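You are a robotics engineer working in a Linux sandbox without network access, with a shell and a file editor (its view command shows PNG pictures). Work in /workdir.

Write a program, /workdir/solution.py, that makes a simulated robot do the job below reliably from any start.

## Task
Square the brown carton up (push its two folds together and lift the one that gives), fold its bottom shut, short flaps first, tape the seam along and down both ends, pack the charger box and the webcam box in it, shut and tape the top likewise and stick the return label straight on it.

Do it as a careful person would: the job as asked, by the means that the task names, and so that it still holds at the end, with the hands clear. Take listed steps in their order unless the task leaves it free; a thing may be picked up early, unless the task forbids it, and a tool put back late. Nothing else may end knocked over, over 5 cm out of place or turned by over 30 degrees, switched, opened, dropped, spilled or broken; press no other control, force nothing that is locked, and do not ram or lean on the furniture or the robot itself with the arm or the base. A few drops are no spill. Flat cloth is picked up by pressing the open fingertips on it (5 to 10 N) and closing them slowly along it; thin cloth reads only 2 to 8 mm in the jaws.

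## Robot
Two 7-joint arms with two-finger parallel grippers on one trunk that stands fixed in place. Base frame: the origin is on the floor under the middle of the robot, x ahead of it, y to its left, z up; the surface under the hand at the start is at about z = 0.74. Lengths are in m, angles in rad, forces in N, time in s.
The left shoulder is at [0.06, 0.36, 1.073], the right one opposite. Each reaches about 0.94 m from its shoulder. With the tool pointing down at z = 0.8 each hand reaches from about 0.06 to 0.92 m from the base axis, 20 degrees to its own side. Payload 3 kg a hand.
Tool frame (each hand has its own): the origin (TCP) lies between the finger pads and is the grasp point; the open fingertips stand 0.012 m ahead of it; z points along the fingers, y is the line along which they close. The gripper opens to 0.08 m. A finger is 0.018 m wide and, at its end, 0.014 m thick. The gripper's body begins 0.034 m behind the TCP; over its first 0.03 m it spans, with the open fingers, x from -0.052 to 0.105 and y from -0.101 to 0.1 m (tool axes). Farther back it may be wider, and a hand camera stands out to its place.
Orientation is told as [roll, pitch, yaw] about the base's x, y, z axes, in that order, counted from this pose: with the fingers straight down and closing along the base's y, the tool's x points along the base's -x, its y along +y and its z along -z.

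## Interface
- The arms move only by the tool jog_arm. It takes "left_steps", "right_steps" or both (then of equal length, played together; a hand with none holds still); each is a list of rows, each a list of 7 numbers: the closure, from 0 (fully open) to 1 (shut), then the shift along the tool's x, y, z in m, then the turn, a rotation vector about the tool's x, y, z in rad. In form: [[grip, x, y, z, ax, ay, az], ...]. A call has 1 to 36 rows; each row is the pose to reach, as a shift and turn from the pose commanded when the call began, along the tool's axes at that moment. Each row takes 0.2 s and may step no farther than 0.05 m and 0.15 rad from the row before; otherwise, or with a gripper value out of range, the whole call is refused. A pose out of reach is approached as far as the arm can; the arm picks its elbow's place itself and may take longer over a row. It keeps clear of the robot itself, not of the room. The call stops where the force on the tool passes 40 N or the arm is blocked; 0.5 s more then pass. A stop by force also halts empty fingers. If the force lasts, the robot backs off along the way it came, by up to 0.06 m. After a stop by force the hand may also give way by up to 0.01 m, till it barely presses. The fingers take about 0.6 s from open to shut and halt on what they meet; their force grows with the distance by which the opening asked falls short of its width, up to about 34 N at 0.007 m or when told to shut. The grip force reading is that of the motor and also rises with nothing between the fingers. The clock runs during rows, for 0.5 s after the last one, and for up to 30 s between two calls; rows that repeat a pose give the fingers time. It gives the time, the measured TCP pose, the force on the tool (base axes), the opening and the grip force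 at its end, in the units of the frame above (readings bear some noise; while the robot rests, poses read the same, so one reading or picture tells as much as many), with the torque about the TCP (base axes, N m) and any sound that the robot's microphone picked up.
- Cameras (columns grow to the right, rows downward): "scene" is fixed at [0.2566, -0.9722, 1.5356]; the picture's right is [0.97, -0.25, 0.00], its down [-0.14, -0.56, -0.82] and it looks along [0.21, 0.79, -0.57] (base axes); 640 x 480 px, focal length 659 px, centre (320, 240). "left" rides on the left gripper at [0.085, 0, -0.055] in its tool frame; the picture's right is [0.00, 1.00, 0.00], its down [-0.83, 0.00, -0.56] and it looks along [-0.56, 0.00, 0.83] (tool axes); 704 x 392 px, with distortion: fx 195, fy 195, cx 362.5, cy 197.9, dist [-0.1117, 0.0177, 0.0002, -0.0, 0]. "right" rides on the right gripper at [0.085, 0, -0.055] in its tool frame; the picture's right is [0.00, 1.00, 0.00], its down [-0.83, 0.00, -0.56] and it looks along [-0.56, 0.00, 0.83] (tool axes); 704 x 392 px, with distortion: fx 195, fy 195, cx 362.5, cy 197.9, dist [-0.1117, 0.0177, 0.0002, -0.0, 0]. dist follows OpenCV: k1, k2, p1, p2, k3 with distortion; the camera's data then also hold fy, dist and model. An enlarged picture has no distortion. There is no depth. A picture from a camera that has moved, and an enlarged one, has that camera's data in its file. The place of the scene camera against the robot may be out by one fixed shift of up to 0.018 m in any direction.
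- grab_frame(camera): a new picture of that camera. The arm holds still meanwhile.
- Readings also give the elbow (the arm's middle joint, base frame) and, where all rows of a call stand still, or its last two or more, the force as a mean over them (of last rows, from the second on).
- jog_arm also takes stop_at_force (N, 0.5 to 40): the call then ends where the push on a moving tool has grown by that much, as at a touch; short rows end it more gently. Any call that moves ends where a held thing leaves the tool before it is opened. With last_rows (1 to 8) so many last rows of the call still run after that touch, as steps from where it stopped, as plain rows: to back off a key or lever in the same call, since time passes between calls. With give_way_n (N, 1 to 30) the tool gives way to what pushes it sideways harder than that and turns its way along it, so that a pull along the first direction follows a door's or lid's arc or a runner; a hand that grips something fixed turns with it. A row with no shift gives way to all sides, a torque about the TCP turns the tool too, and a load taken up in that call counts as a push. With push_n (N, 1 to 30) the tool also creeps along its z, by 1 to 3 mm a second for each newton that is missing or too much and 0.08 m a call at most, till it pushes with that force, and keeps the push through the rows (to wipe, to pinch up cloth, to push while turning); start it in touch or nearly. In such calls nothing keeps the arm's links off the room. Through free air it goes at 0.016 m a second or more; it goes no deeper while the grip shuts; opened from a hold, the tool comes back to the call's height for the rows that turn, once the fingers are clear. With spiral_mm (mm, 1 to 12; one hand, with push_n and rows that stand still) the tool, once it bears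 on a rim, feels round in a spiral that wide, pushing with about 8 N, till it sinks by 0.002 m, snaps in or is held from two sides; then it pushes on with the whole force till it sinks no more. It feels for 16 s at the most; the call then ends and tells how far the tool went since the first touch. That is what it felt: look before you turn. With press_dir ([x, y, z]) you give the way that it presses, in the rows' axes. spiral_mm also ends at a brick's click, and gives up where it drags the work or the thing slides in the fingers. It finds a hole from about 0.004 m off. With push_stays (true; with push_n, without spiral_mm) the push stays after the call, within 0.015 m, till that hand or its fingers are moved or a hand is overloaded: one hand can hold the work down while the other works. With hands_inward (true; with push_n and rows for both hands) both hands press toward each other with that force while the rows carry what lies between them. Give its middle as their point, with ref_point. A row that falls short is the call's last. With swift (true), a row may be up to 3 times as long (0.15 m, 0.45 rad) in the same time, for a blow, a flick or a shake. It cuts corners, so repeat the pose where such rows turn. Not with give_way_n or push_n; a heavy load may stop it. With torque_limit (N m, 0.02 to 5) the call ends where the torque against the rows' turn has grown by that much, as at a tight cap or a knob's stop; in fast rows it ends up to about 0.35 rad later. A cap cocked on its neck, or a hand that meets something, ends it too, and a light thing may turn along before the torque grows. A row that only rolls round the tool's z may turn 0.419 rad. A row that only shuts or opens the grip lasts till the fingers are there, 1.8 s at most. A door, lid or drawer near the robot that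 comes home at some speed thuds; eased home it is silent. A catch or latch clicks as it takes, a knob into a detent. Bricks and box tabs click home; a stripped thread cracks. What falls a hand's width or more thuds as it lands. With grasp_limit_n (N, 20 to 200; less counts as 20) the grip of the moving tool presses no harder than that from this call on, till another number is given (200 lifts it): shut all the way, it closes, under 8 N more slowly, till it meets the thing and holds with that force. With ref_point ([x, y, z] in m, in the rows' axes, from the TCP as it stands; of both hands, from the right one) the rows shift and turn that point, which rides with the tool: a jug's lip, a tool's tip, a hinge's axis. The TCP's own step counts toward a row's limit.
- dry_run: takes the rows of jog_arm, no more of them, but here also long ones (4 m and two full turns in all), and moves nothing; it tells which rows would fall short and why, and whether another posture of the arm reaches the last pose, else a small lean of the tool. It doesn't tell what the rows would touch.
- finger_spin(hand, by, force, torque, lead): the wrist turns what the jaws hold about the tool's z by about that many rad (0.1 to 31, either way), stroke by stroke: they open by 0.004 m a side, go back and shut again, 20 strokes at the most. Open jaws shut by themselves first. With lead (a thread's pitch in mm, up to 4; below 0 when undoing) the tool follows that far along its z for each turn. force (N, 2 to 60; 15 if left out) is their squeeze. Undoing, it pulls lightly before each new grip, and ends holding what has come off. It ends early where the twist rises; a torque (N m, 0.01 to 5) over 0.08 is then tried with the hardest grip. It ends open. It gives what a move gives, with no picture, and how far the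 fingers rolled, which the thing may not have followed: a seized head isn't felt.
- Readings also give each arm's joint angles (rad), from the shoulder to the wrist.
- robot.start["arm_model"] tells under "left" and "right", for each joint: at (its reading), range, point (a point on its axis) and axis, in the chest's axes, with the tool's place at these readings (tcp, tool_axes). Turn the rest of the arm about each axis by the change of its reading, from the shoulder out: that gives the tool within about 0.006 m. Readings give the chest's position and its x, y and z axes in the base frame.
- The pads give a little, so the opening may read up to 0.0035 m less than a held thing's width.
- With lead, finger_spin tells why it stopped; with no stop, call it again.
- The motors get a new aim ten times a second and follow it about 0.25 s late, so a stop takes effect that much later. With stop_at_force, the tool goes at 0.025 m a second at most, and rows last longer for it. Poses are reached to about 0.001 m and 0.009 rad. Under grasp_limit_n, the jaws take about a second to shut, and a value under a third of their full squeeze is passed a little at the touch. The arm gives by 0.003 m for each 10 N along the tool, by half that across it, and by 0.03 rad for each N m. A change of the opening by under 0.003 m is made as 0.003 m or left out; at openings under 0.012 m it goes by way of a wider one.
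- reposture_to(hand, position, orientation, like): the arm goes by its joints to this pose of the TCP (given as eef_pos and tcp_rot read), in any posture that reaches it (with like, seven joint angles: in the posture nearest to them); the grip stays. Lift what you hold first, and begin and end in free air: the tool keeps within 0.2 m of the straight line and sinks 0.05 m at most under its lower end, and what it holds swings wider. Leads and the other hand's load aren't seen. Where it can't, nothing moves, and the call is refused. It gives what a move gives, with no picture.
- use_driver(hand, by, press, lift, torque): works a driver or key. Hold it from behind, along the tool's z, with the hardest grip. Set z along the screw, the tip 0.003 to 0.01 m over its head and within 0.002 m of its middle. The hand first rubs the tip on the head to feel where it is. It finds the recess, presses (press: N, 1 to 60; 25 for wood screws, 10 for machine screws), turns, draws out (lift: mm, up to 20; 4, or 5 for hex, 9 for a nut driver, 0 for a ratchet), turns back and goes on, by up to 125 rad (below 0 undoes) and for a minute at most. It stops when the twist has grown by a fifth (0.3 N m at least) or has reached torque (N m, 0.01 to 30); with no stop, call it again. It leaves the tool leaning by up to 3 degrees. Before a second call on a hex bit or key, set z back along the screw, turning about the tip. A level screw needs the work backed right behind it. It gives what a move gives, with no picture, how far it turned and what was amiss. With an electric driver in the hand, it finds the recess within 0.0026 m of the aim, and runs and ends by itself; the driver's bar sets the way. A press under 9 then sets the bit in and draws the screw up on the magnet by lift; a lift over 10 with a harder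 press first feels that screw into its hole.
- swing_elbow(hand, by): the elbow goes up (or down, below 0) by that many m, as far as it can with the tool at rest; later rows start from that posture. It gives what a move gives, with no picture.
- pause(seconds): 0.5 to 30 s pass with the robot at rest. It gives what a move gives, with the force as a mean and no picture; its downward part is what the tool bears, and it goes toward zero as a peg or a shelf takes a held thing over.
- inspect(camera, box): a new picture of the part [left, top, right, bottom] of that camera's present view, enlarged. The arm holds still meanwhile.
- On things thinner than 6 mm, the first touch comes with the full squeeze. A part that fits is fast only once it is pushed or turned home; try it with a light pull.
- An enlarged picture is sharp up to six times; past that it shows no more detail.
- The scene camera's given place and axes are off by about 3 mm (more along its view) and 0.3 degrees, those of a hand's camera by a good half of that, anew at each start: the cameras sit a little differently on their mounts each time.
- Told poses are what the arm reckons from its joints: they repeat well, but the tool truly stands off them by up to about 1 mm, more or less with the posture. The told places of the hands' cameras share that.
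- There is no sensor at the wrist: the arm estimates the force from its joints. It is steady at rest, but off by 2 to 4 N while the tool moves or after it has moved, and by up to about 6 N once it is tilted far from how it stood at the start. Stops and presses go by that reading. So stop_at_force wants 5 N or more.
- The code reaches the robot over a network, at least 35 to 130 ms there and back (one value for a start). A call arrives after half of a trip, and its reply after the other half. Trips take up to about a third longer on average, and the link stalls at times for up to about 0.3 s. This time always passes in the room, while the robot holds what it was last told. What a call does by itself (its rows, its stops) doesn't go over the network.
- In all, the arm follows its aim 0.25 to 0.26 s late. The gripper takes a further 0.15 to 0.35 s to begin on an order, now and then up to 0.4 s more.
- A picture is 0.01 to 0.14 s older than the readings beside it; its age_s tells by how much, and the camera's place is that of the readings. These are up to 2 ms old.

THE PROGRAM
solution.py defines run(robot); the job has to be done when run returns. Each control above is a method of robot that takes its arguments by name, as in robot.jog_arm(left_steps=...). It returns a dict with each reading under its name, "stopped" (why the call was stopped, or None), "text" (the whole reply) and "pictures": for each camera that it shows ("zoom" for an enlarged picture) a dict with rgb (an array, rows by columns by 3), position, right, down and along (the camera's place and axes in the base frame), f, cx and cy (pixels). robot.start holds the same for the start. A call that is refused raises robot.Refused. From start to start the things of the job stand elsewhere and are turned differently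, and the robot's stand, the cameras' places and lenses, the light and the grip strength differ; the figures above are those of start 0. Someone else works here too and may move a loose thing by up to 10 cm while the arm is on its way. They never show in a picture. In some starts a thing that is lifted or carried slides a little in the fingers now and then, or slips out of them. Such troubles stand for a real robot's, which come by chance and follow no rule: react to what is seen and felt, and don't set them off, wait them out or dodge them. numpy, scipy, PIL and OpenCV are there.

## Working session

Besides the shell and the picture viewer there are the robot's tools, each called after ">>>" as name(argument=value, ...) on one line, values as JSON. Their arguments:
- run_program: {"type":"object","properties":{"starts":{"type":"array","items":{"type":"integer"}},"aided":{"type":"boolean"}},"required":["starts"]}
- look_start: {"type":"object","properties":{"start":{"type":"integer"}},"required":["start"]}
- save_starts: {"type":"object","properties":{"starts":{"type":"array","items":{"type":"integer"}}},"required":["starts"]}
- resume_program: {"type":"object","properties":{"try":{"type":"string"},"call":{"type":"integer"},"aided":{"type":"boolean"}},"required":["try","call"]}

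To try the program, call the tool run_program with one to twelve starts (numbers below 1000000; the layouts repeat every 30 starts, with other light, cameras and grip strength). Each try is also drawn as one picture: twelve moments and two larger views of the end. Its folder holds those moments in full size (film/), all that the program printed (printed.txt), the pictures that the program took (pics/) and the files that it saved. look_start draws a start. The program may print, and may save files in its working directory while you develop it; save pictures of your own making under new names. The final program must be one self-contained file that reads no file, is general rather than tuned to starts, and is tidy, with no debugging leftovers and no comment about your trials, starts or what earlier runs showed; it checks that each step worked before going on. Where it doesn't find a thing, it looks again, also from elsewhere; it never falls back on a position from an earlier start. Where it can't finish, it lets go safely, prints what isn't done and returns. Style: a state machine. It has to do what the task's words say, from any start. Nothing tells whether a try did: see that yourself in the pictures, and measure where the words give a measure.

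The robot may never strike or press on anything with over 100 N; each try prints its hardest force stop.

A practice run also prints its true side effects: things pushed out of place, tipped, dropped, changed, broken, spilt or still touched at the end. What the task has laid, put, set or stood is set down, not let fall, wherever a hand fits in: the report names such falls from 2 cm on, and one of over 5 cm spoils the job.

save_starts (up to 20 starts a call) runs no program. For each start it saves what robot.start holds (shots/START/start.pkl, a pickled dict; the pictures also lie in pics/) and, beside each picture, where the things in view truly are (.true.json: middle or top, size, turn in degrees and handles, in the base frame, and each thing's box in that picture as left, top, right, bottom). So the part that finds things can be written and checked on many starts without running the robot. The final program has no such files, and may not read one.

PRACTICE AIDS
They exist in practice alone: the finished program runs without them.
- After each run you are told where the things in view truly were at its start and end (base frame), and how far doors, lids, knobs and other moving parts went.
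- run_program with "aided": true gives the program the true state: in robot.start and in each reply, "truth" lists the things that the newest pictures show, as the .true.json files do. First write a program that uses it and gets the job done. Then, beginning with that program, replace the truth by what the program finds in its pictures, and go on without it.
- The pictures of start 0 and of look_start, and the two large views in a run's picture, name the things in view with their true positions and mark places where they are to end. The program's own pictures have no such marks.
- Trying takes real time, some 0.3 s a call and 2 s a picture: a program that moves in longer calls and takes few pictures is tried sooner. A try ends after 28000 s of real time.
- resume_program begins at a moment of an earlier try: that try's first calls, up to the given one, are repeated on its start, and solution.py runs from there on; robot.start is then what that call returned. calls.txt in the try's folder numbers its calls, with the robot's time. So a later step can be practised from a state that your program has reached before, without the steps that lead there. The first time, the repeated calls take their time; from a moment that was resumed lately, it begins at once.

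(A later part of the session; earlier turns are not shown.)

View /tmp/g.png

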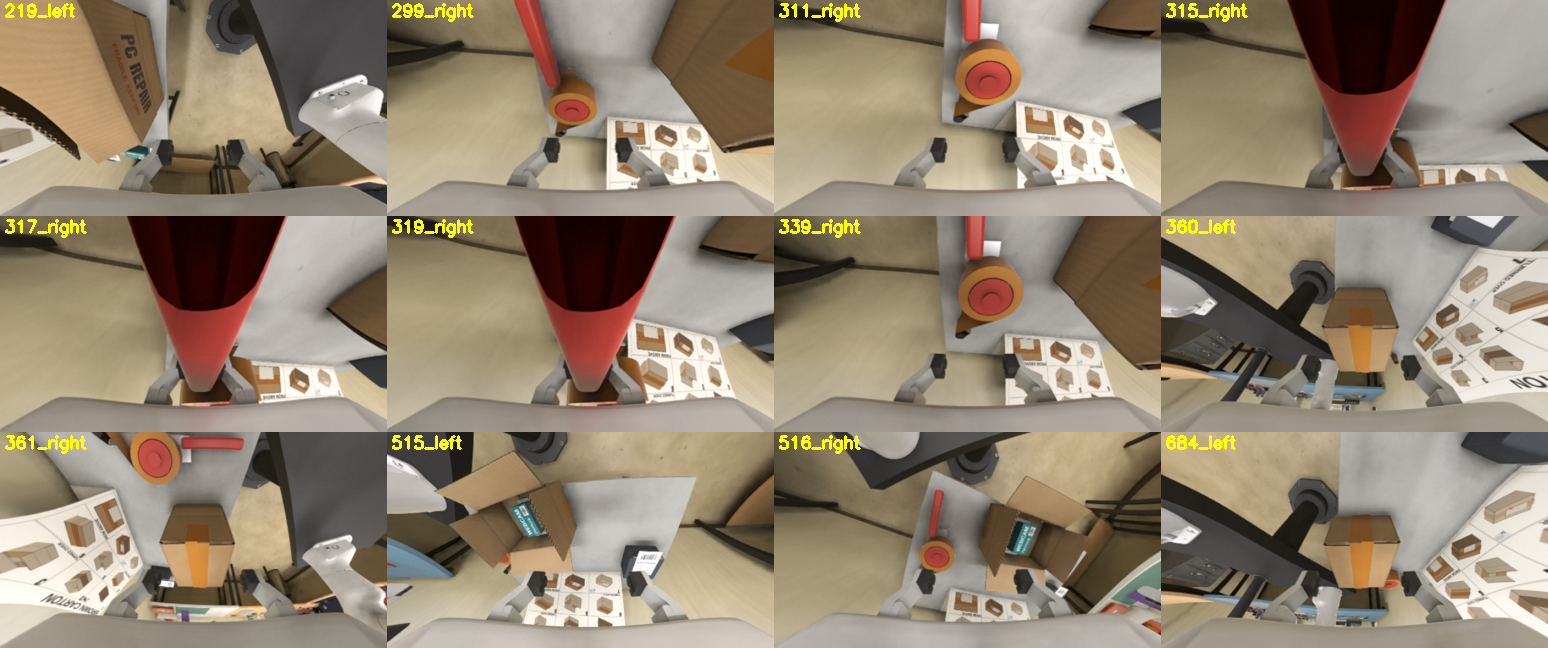

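View /tmp/bottom.png

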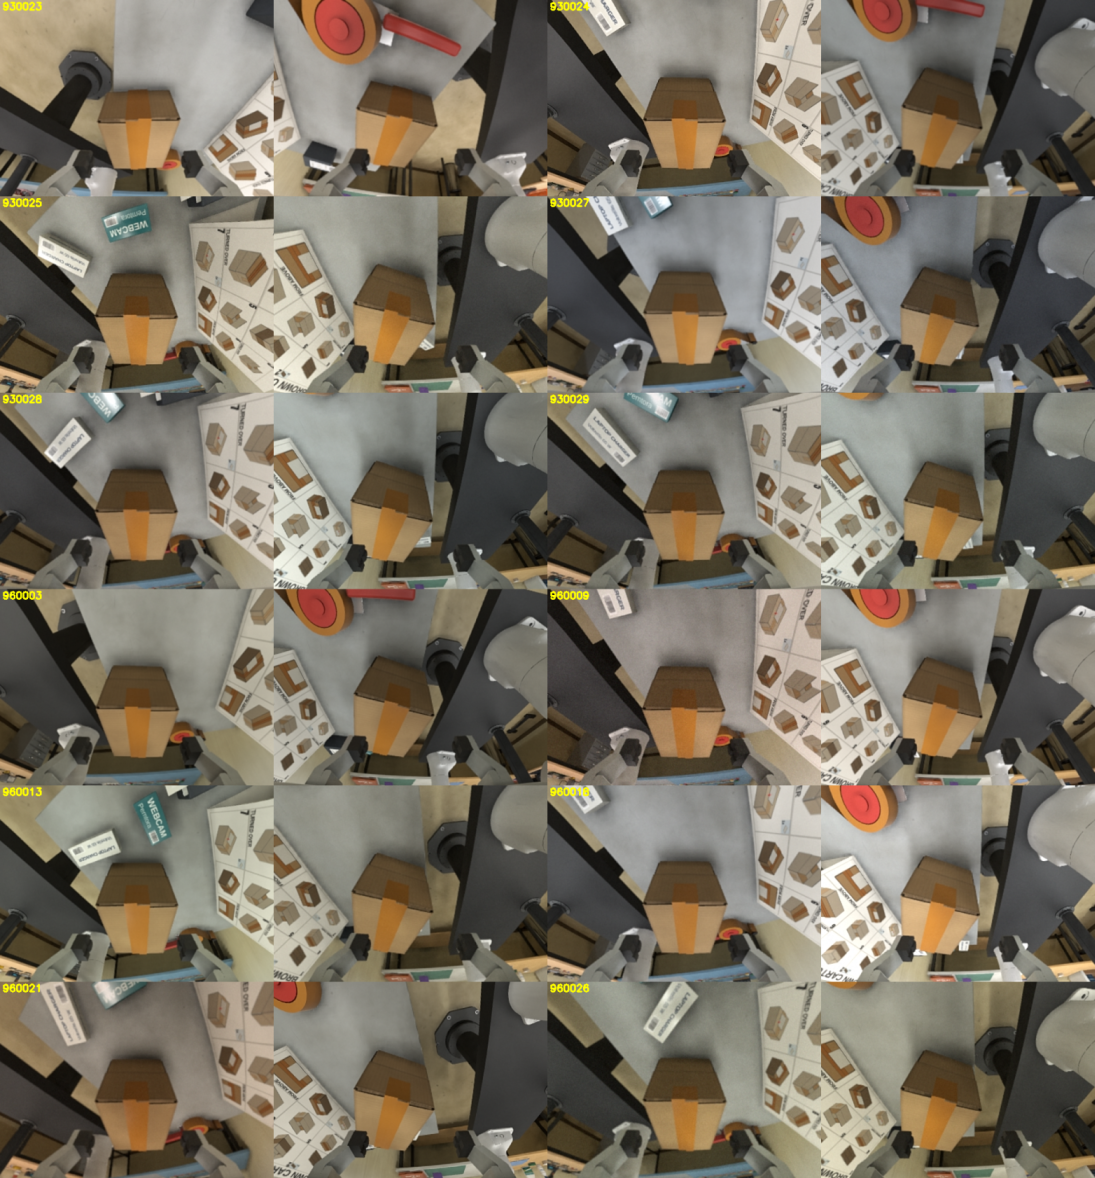

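View /tmp/top.png

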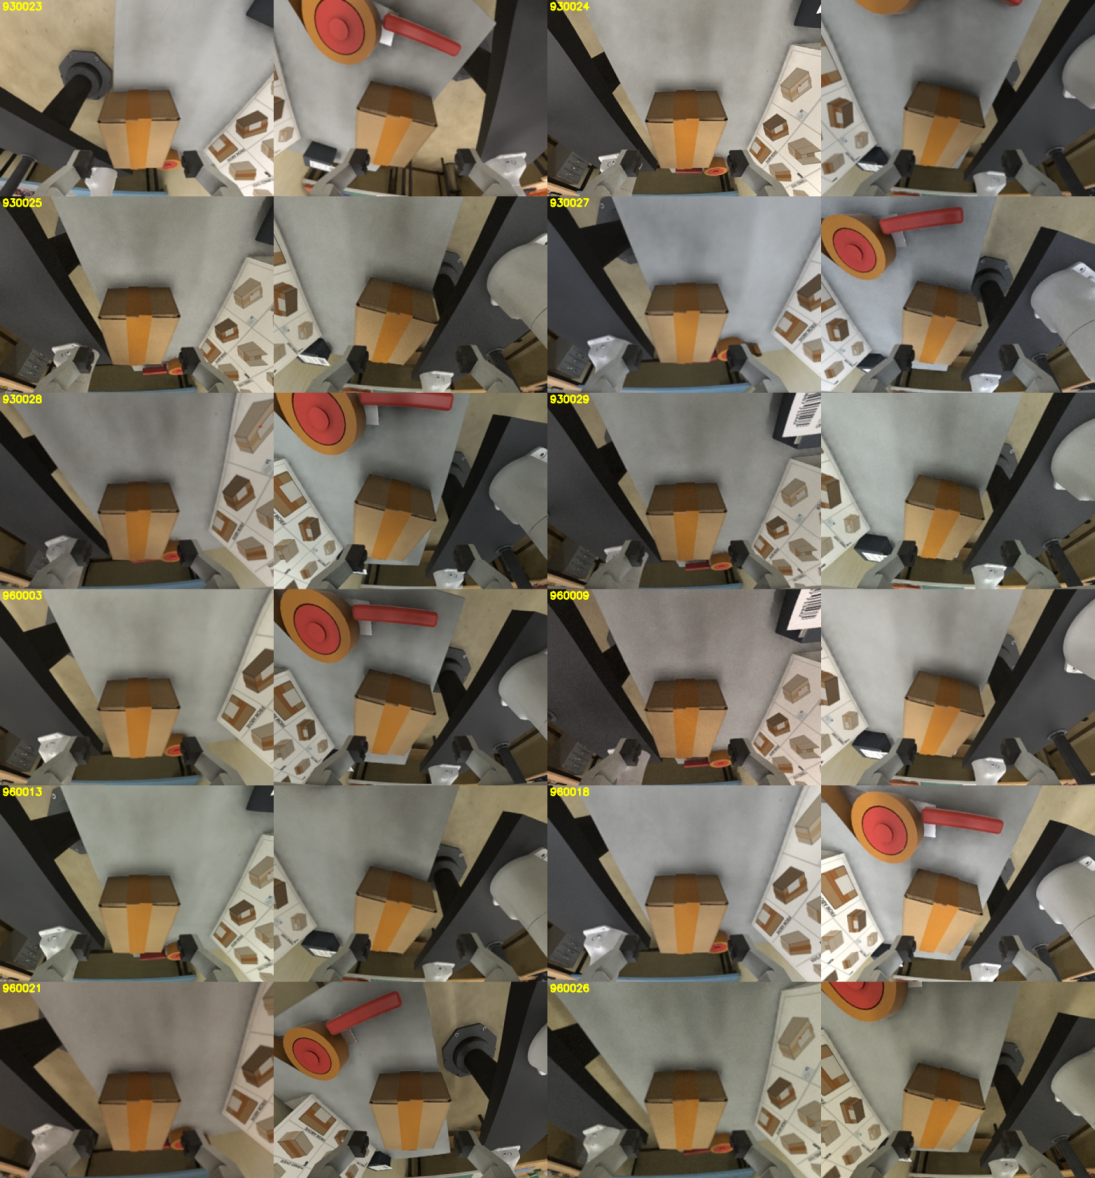

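View /tmp/packed.png

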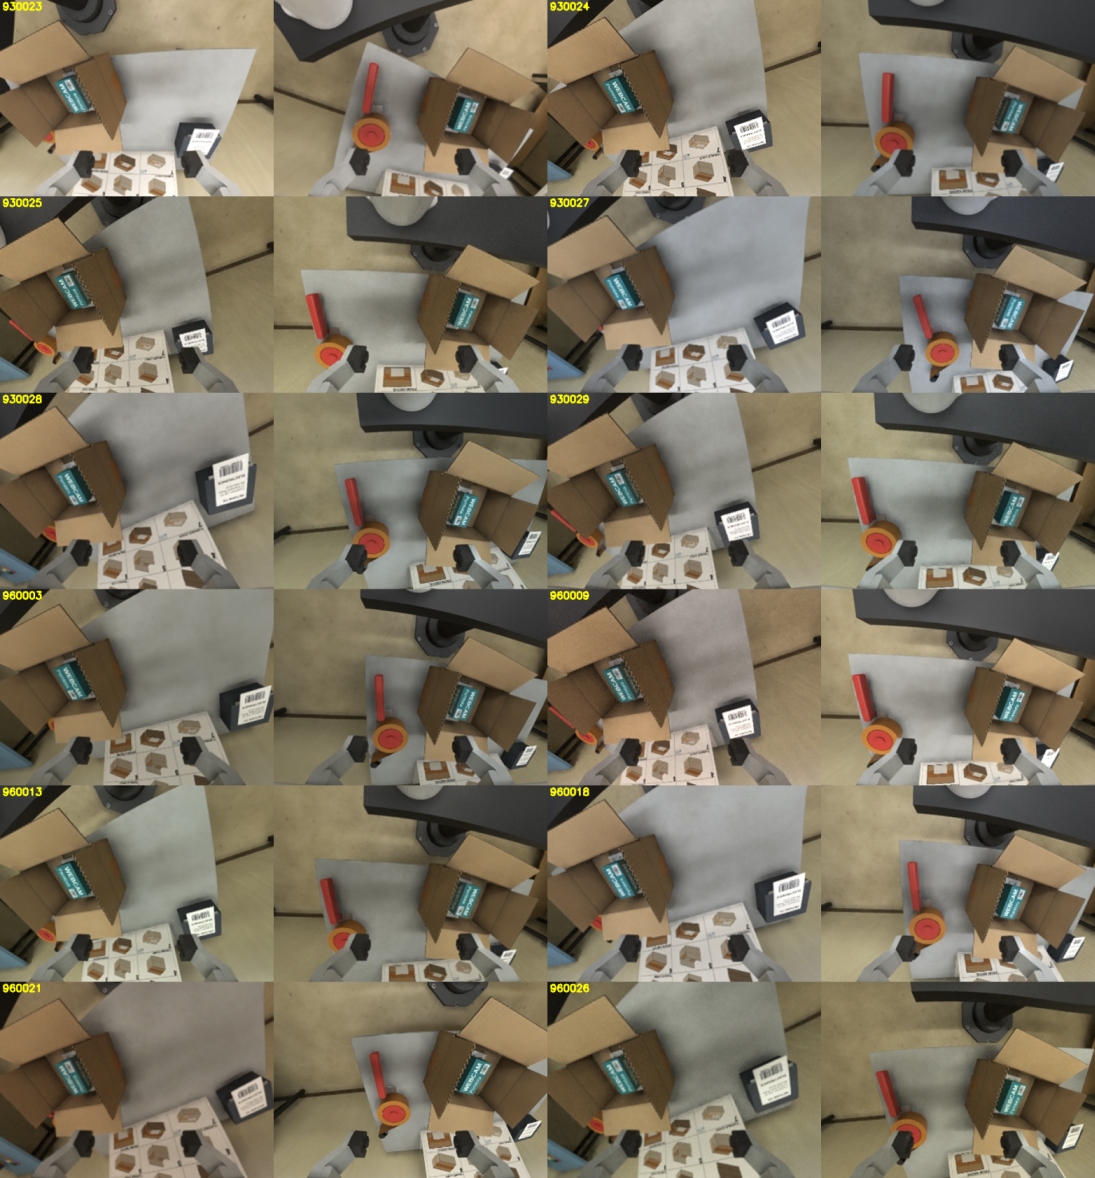

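```bash
cd /workdir; md5sum solution.py dev/final_v1.py runs/104_start960026/solution.py runs/101_start930008/solution.py; python -m py_compile solution.py && echo compiles; grep -nE "open\(|pickle|imread|imwrite|truth|np\.load|np\.save" solution.py; grep -n "^import\|^from" solution.py; cat runs/10[124]_*/printed.txt | cut -c1-110 | sort | uniq -c
```

```text
ea51b8da9c934d47c7ade161fba82948  solution.py
ea51b8da9c934d47c7ade161fba82948  dev/final_v1.py
ea51b8da9c934d47c7ade161fba82948  runs/104_start960026/solution.py
ea51b8da9c934d47c7ade161fba82948  runs/101_start930008/solution.py
compiles
9:import itertools
10:import math
11:import re
12:from collections import Counter, namedtuple
14:import cv2
15:import numpy as np
16:from scipy.optimize import minimize
17:from scipy.spatial.transform import Rotation
     36 Done.
      3 check_box: the charger box is not in the carton
      1 check_box: the webcam box is not in the carton
      1 put_gun_back: a change of posture was stopped: stopped (right hand): the held thing left the tool; the command
      1 square: a move was stopped: stopped in row 19 (left hand): the force on the tool passed its limit at 40 N (the
      1 take_box: a move was stopped: stopped in row 4 (left hand): the held thing left the tool; the commanded pose i
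      1 take_box: a move was stopped: stopped in row 7 (left hand): the held thing left the tool; the commanded pose i
      1 take_box: the arms have no room (left reach)
      1 take_box: the charger box was not gripped
      4 take_gun: a move was stopped: stopped in row 4 (right hand): the held thing left the tool; the commanded pose 
```

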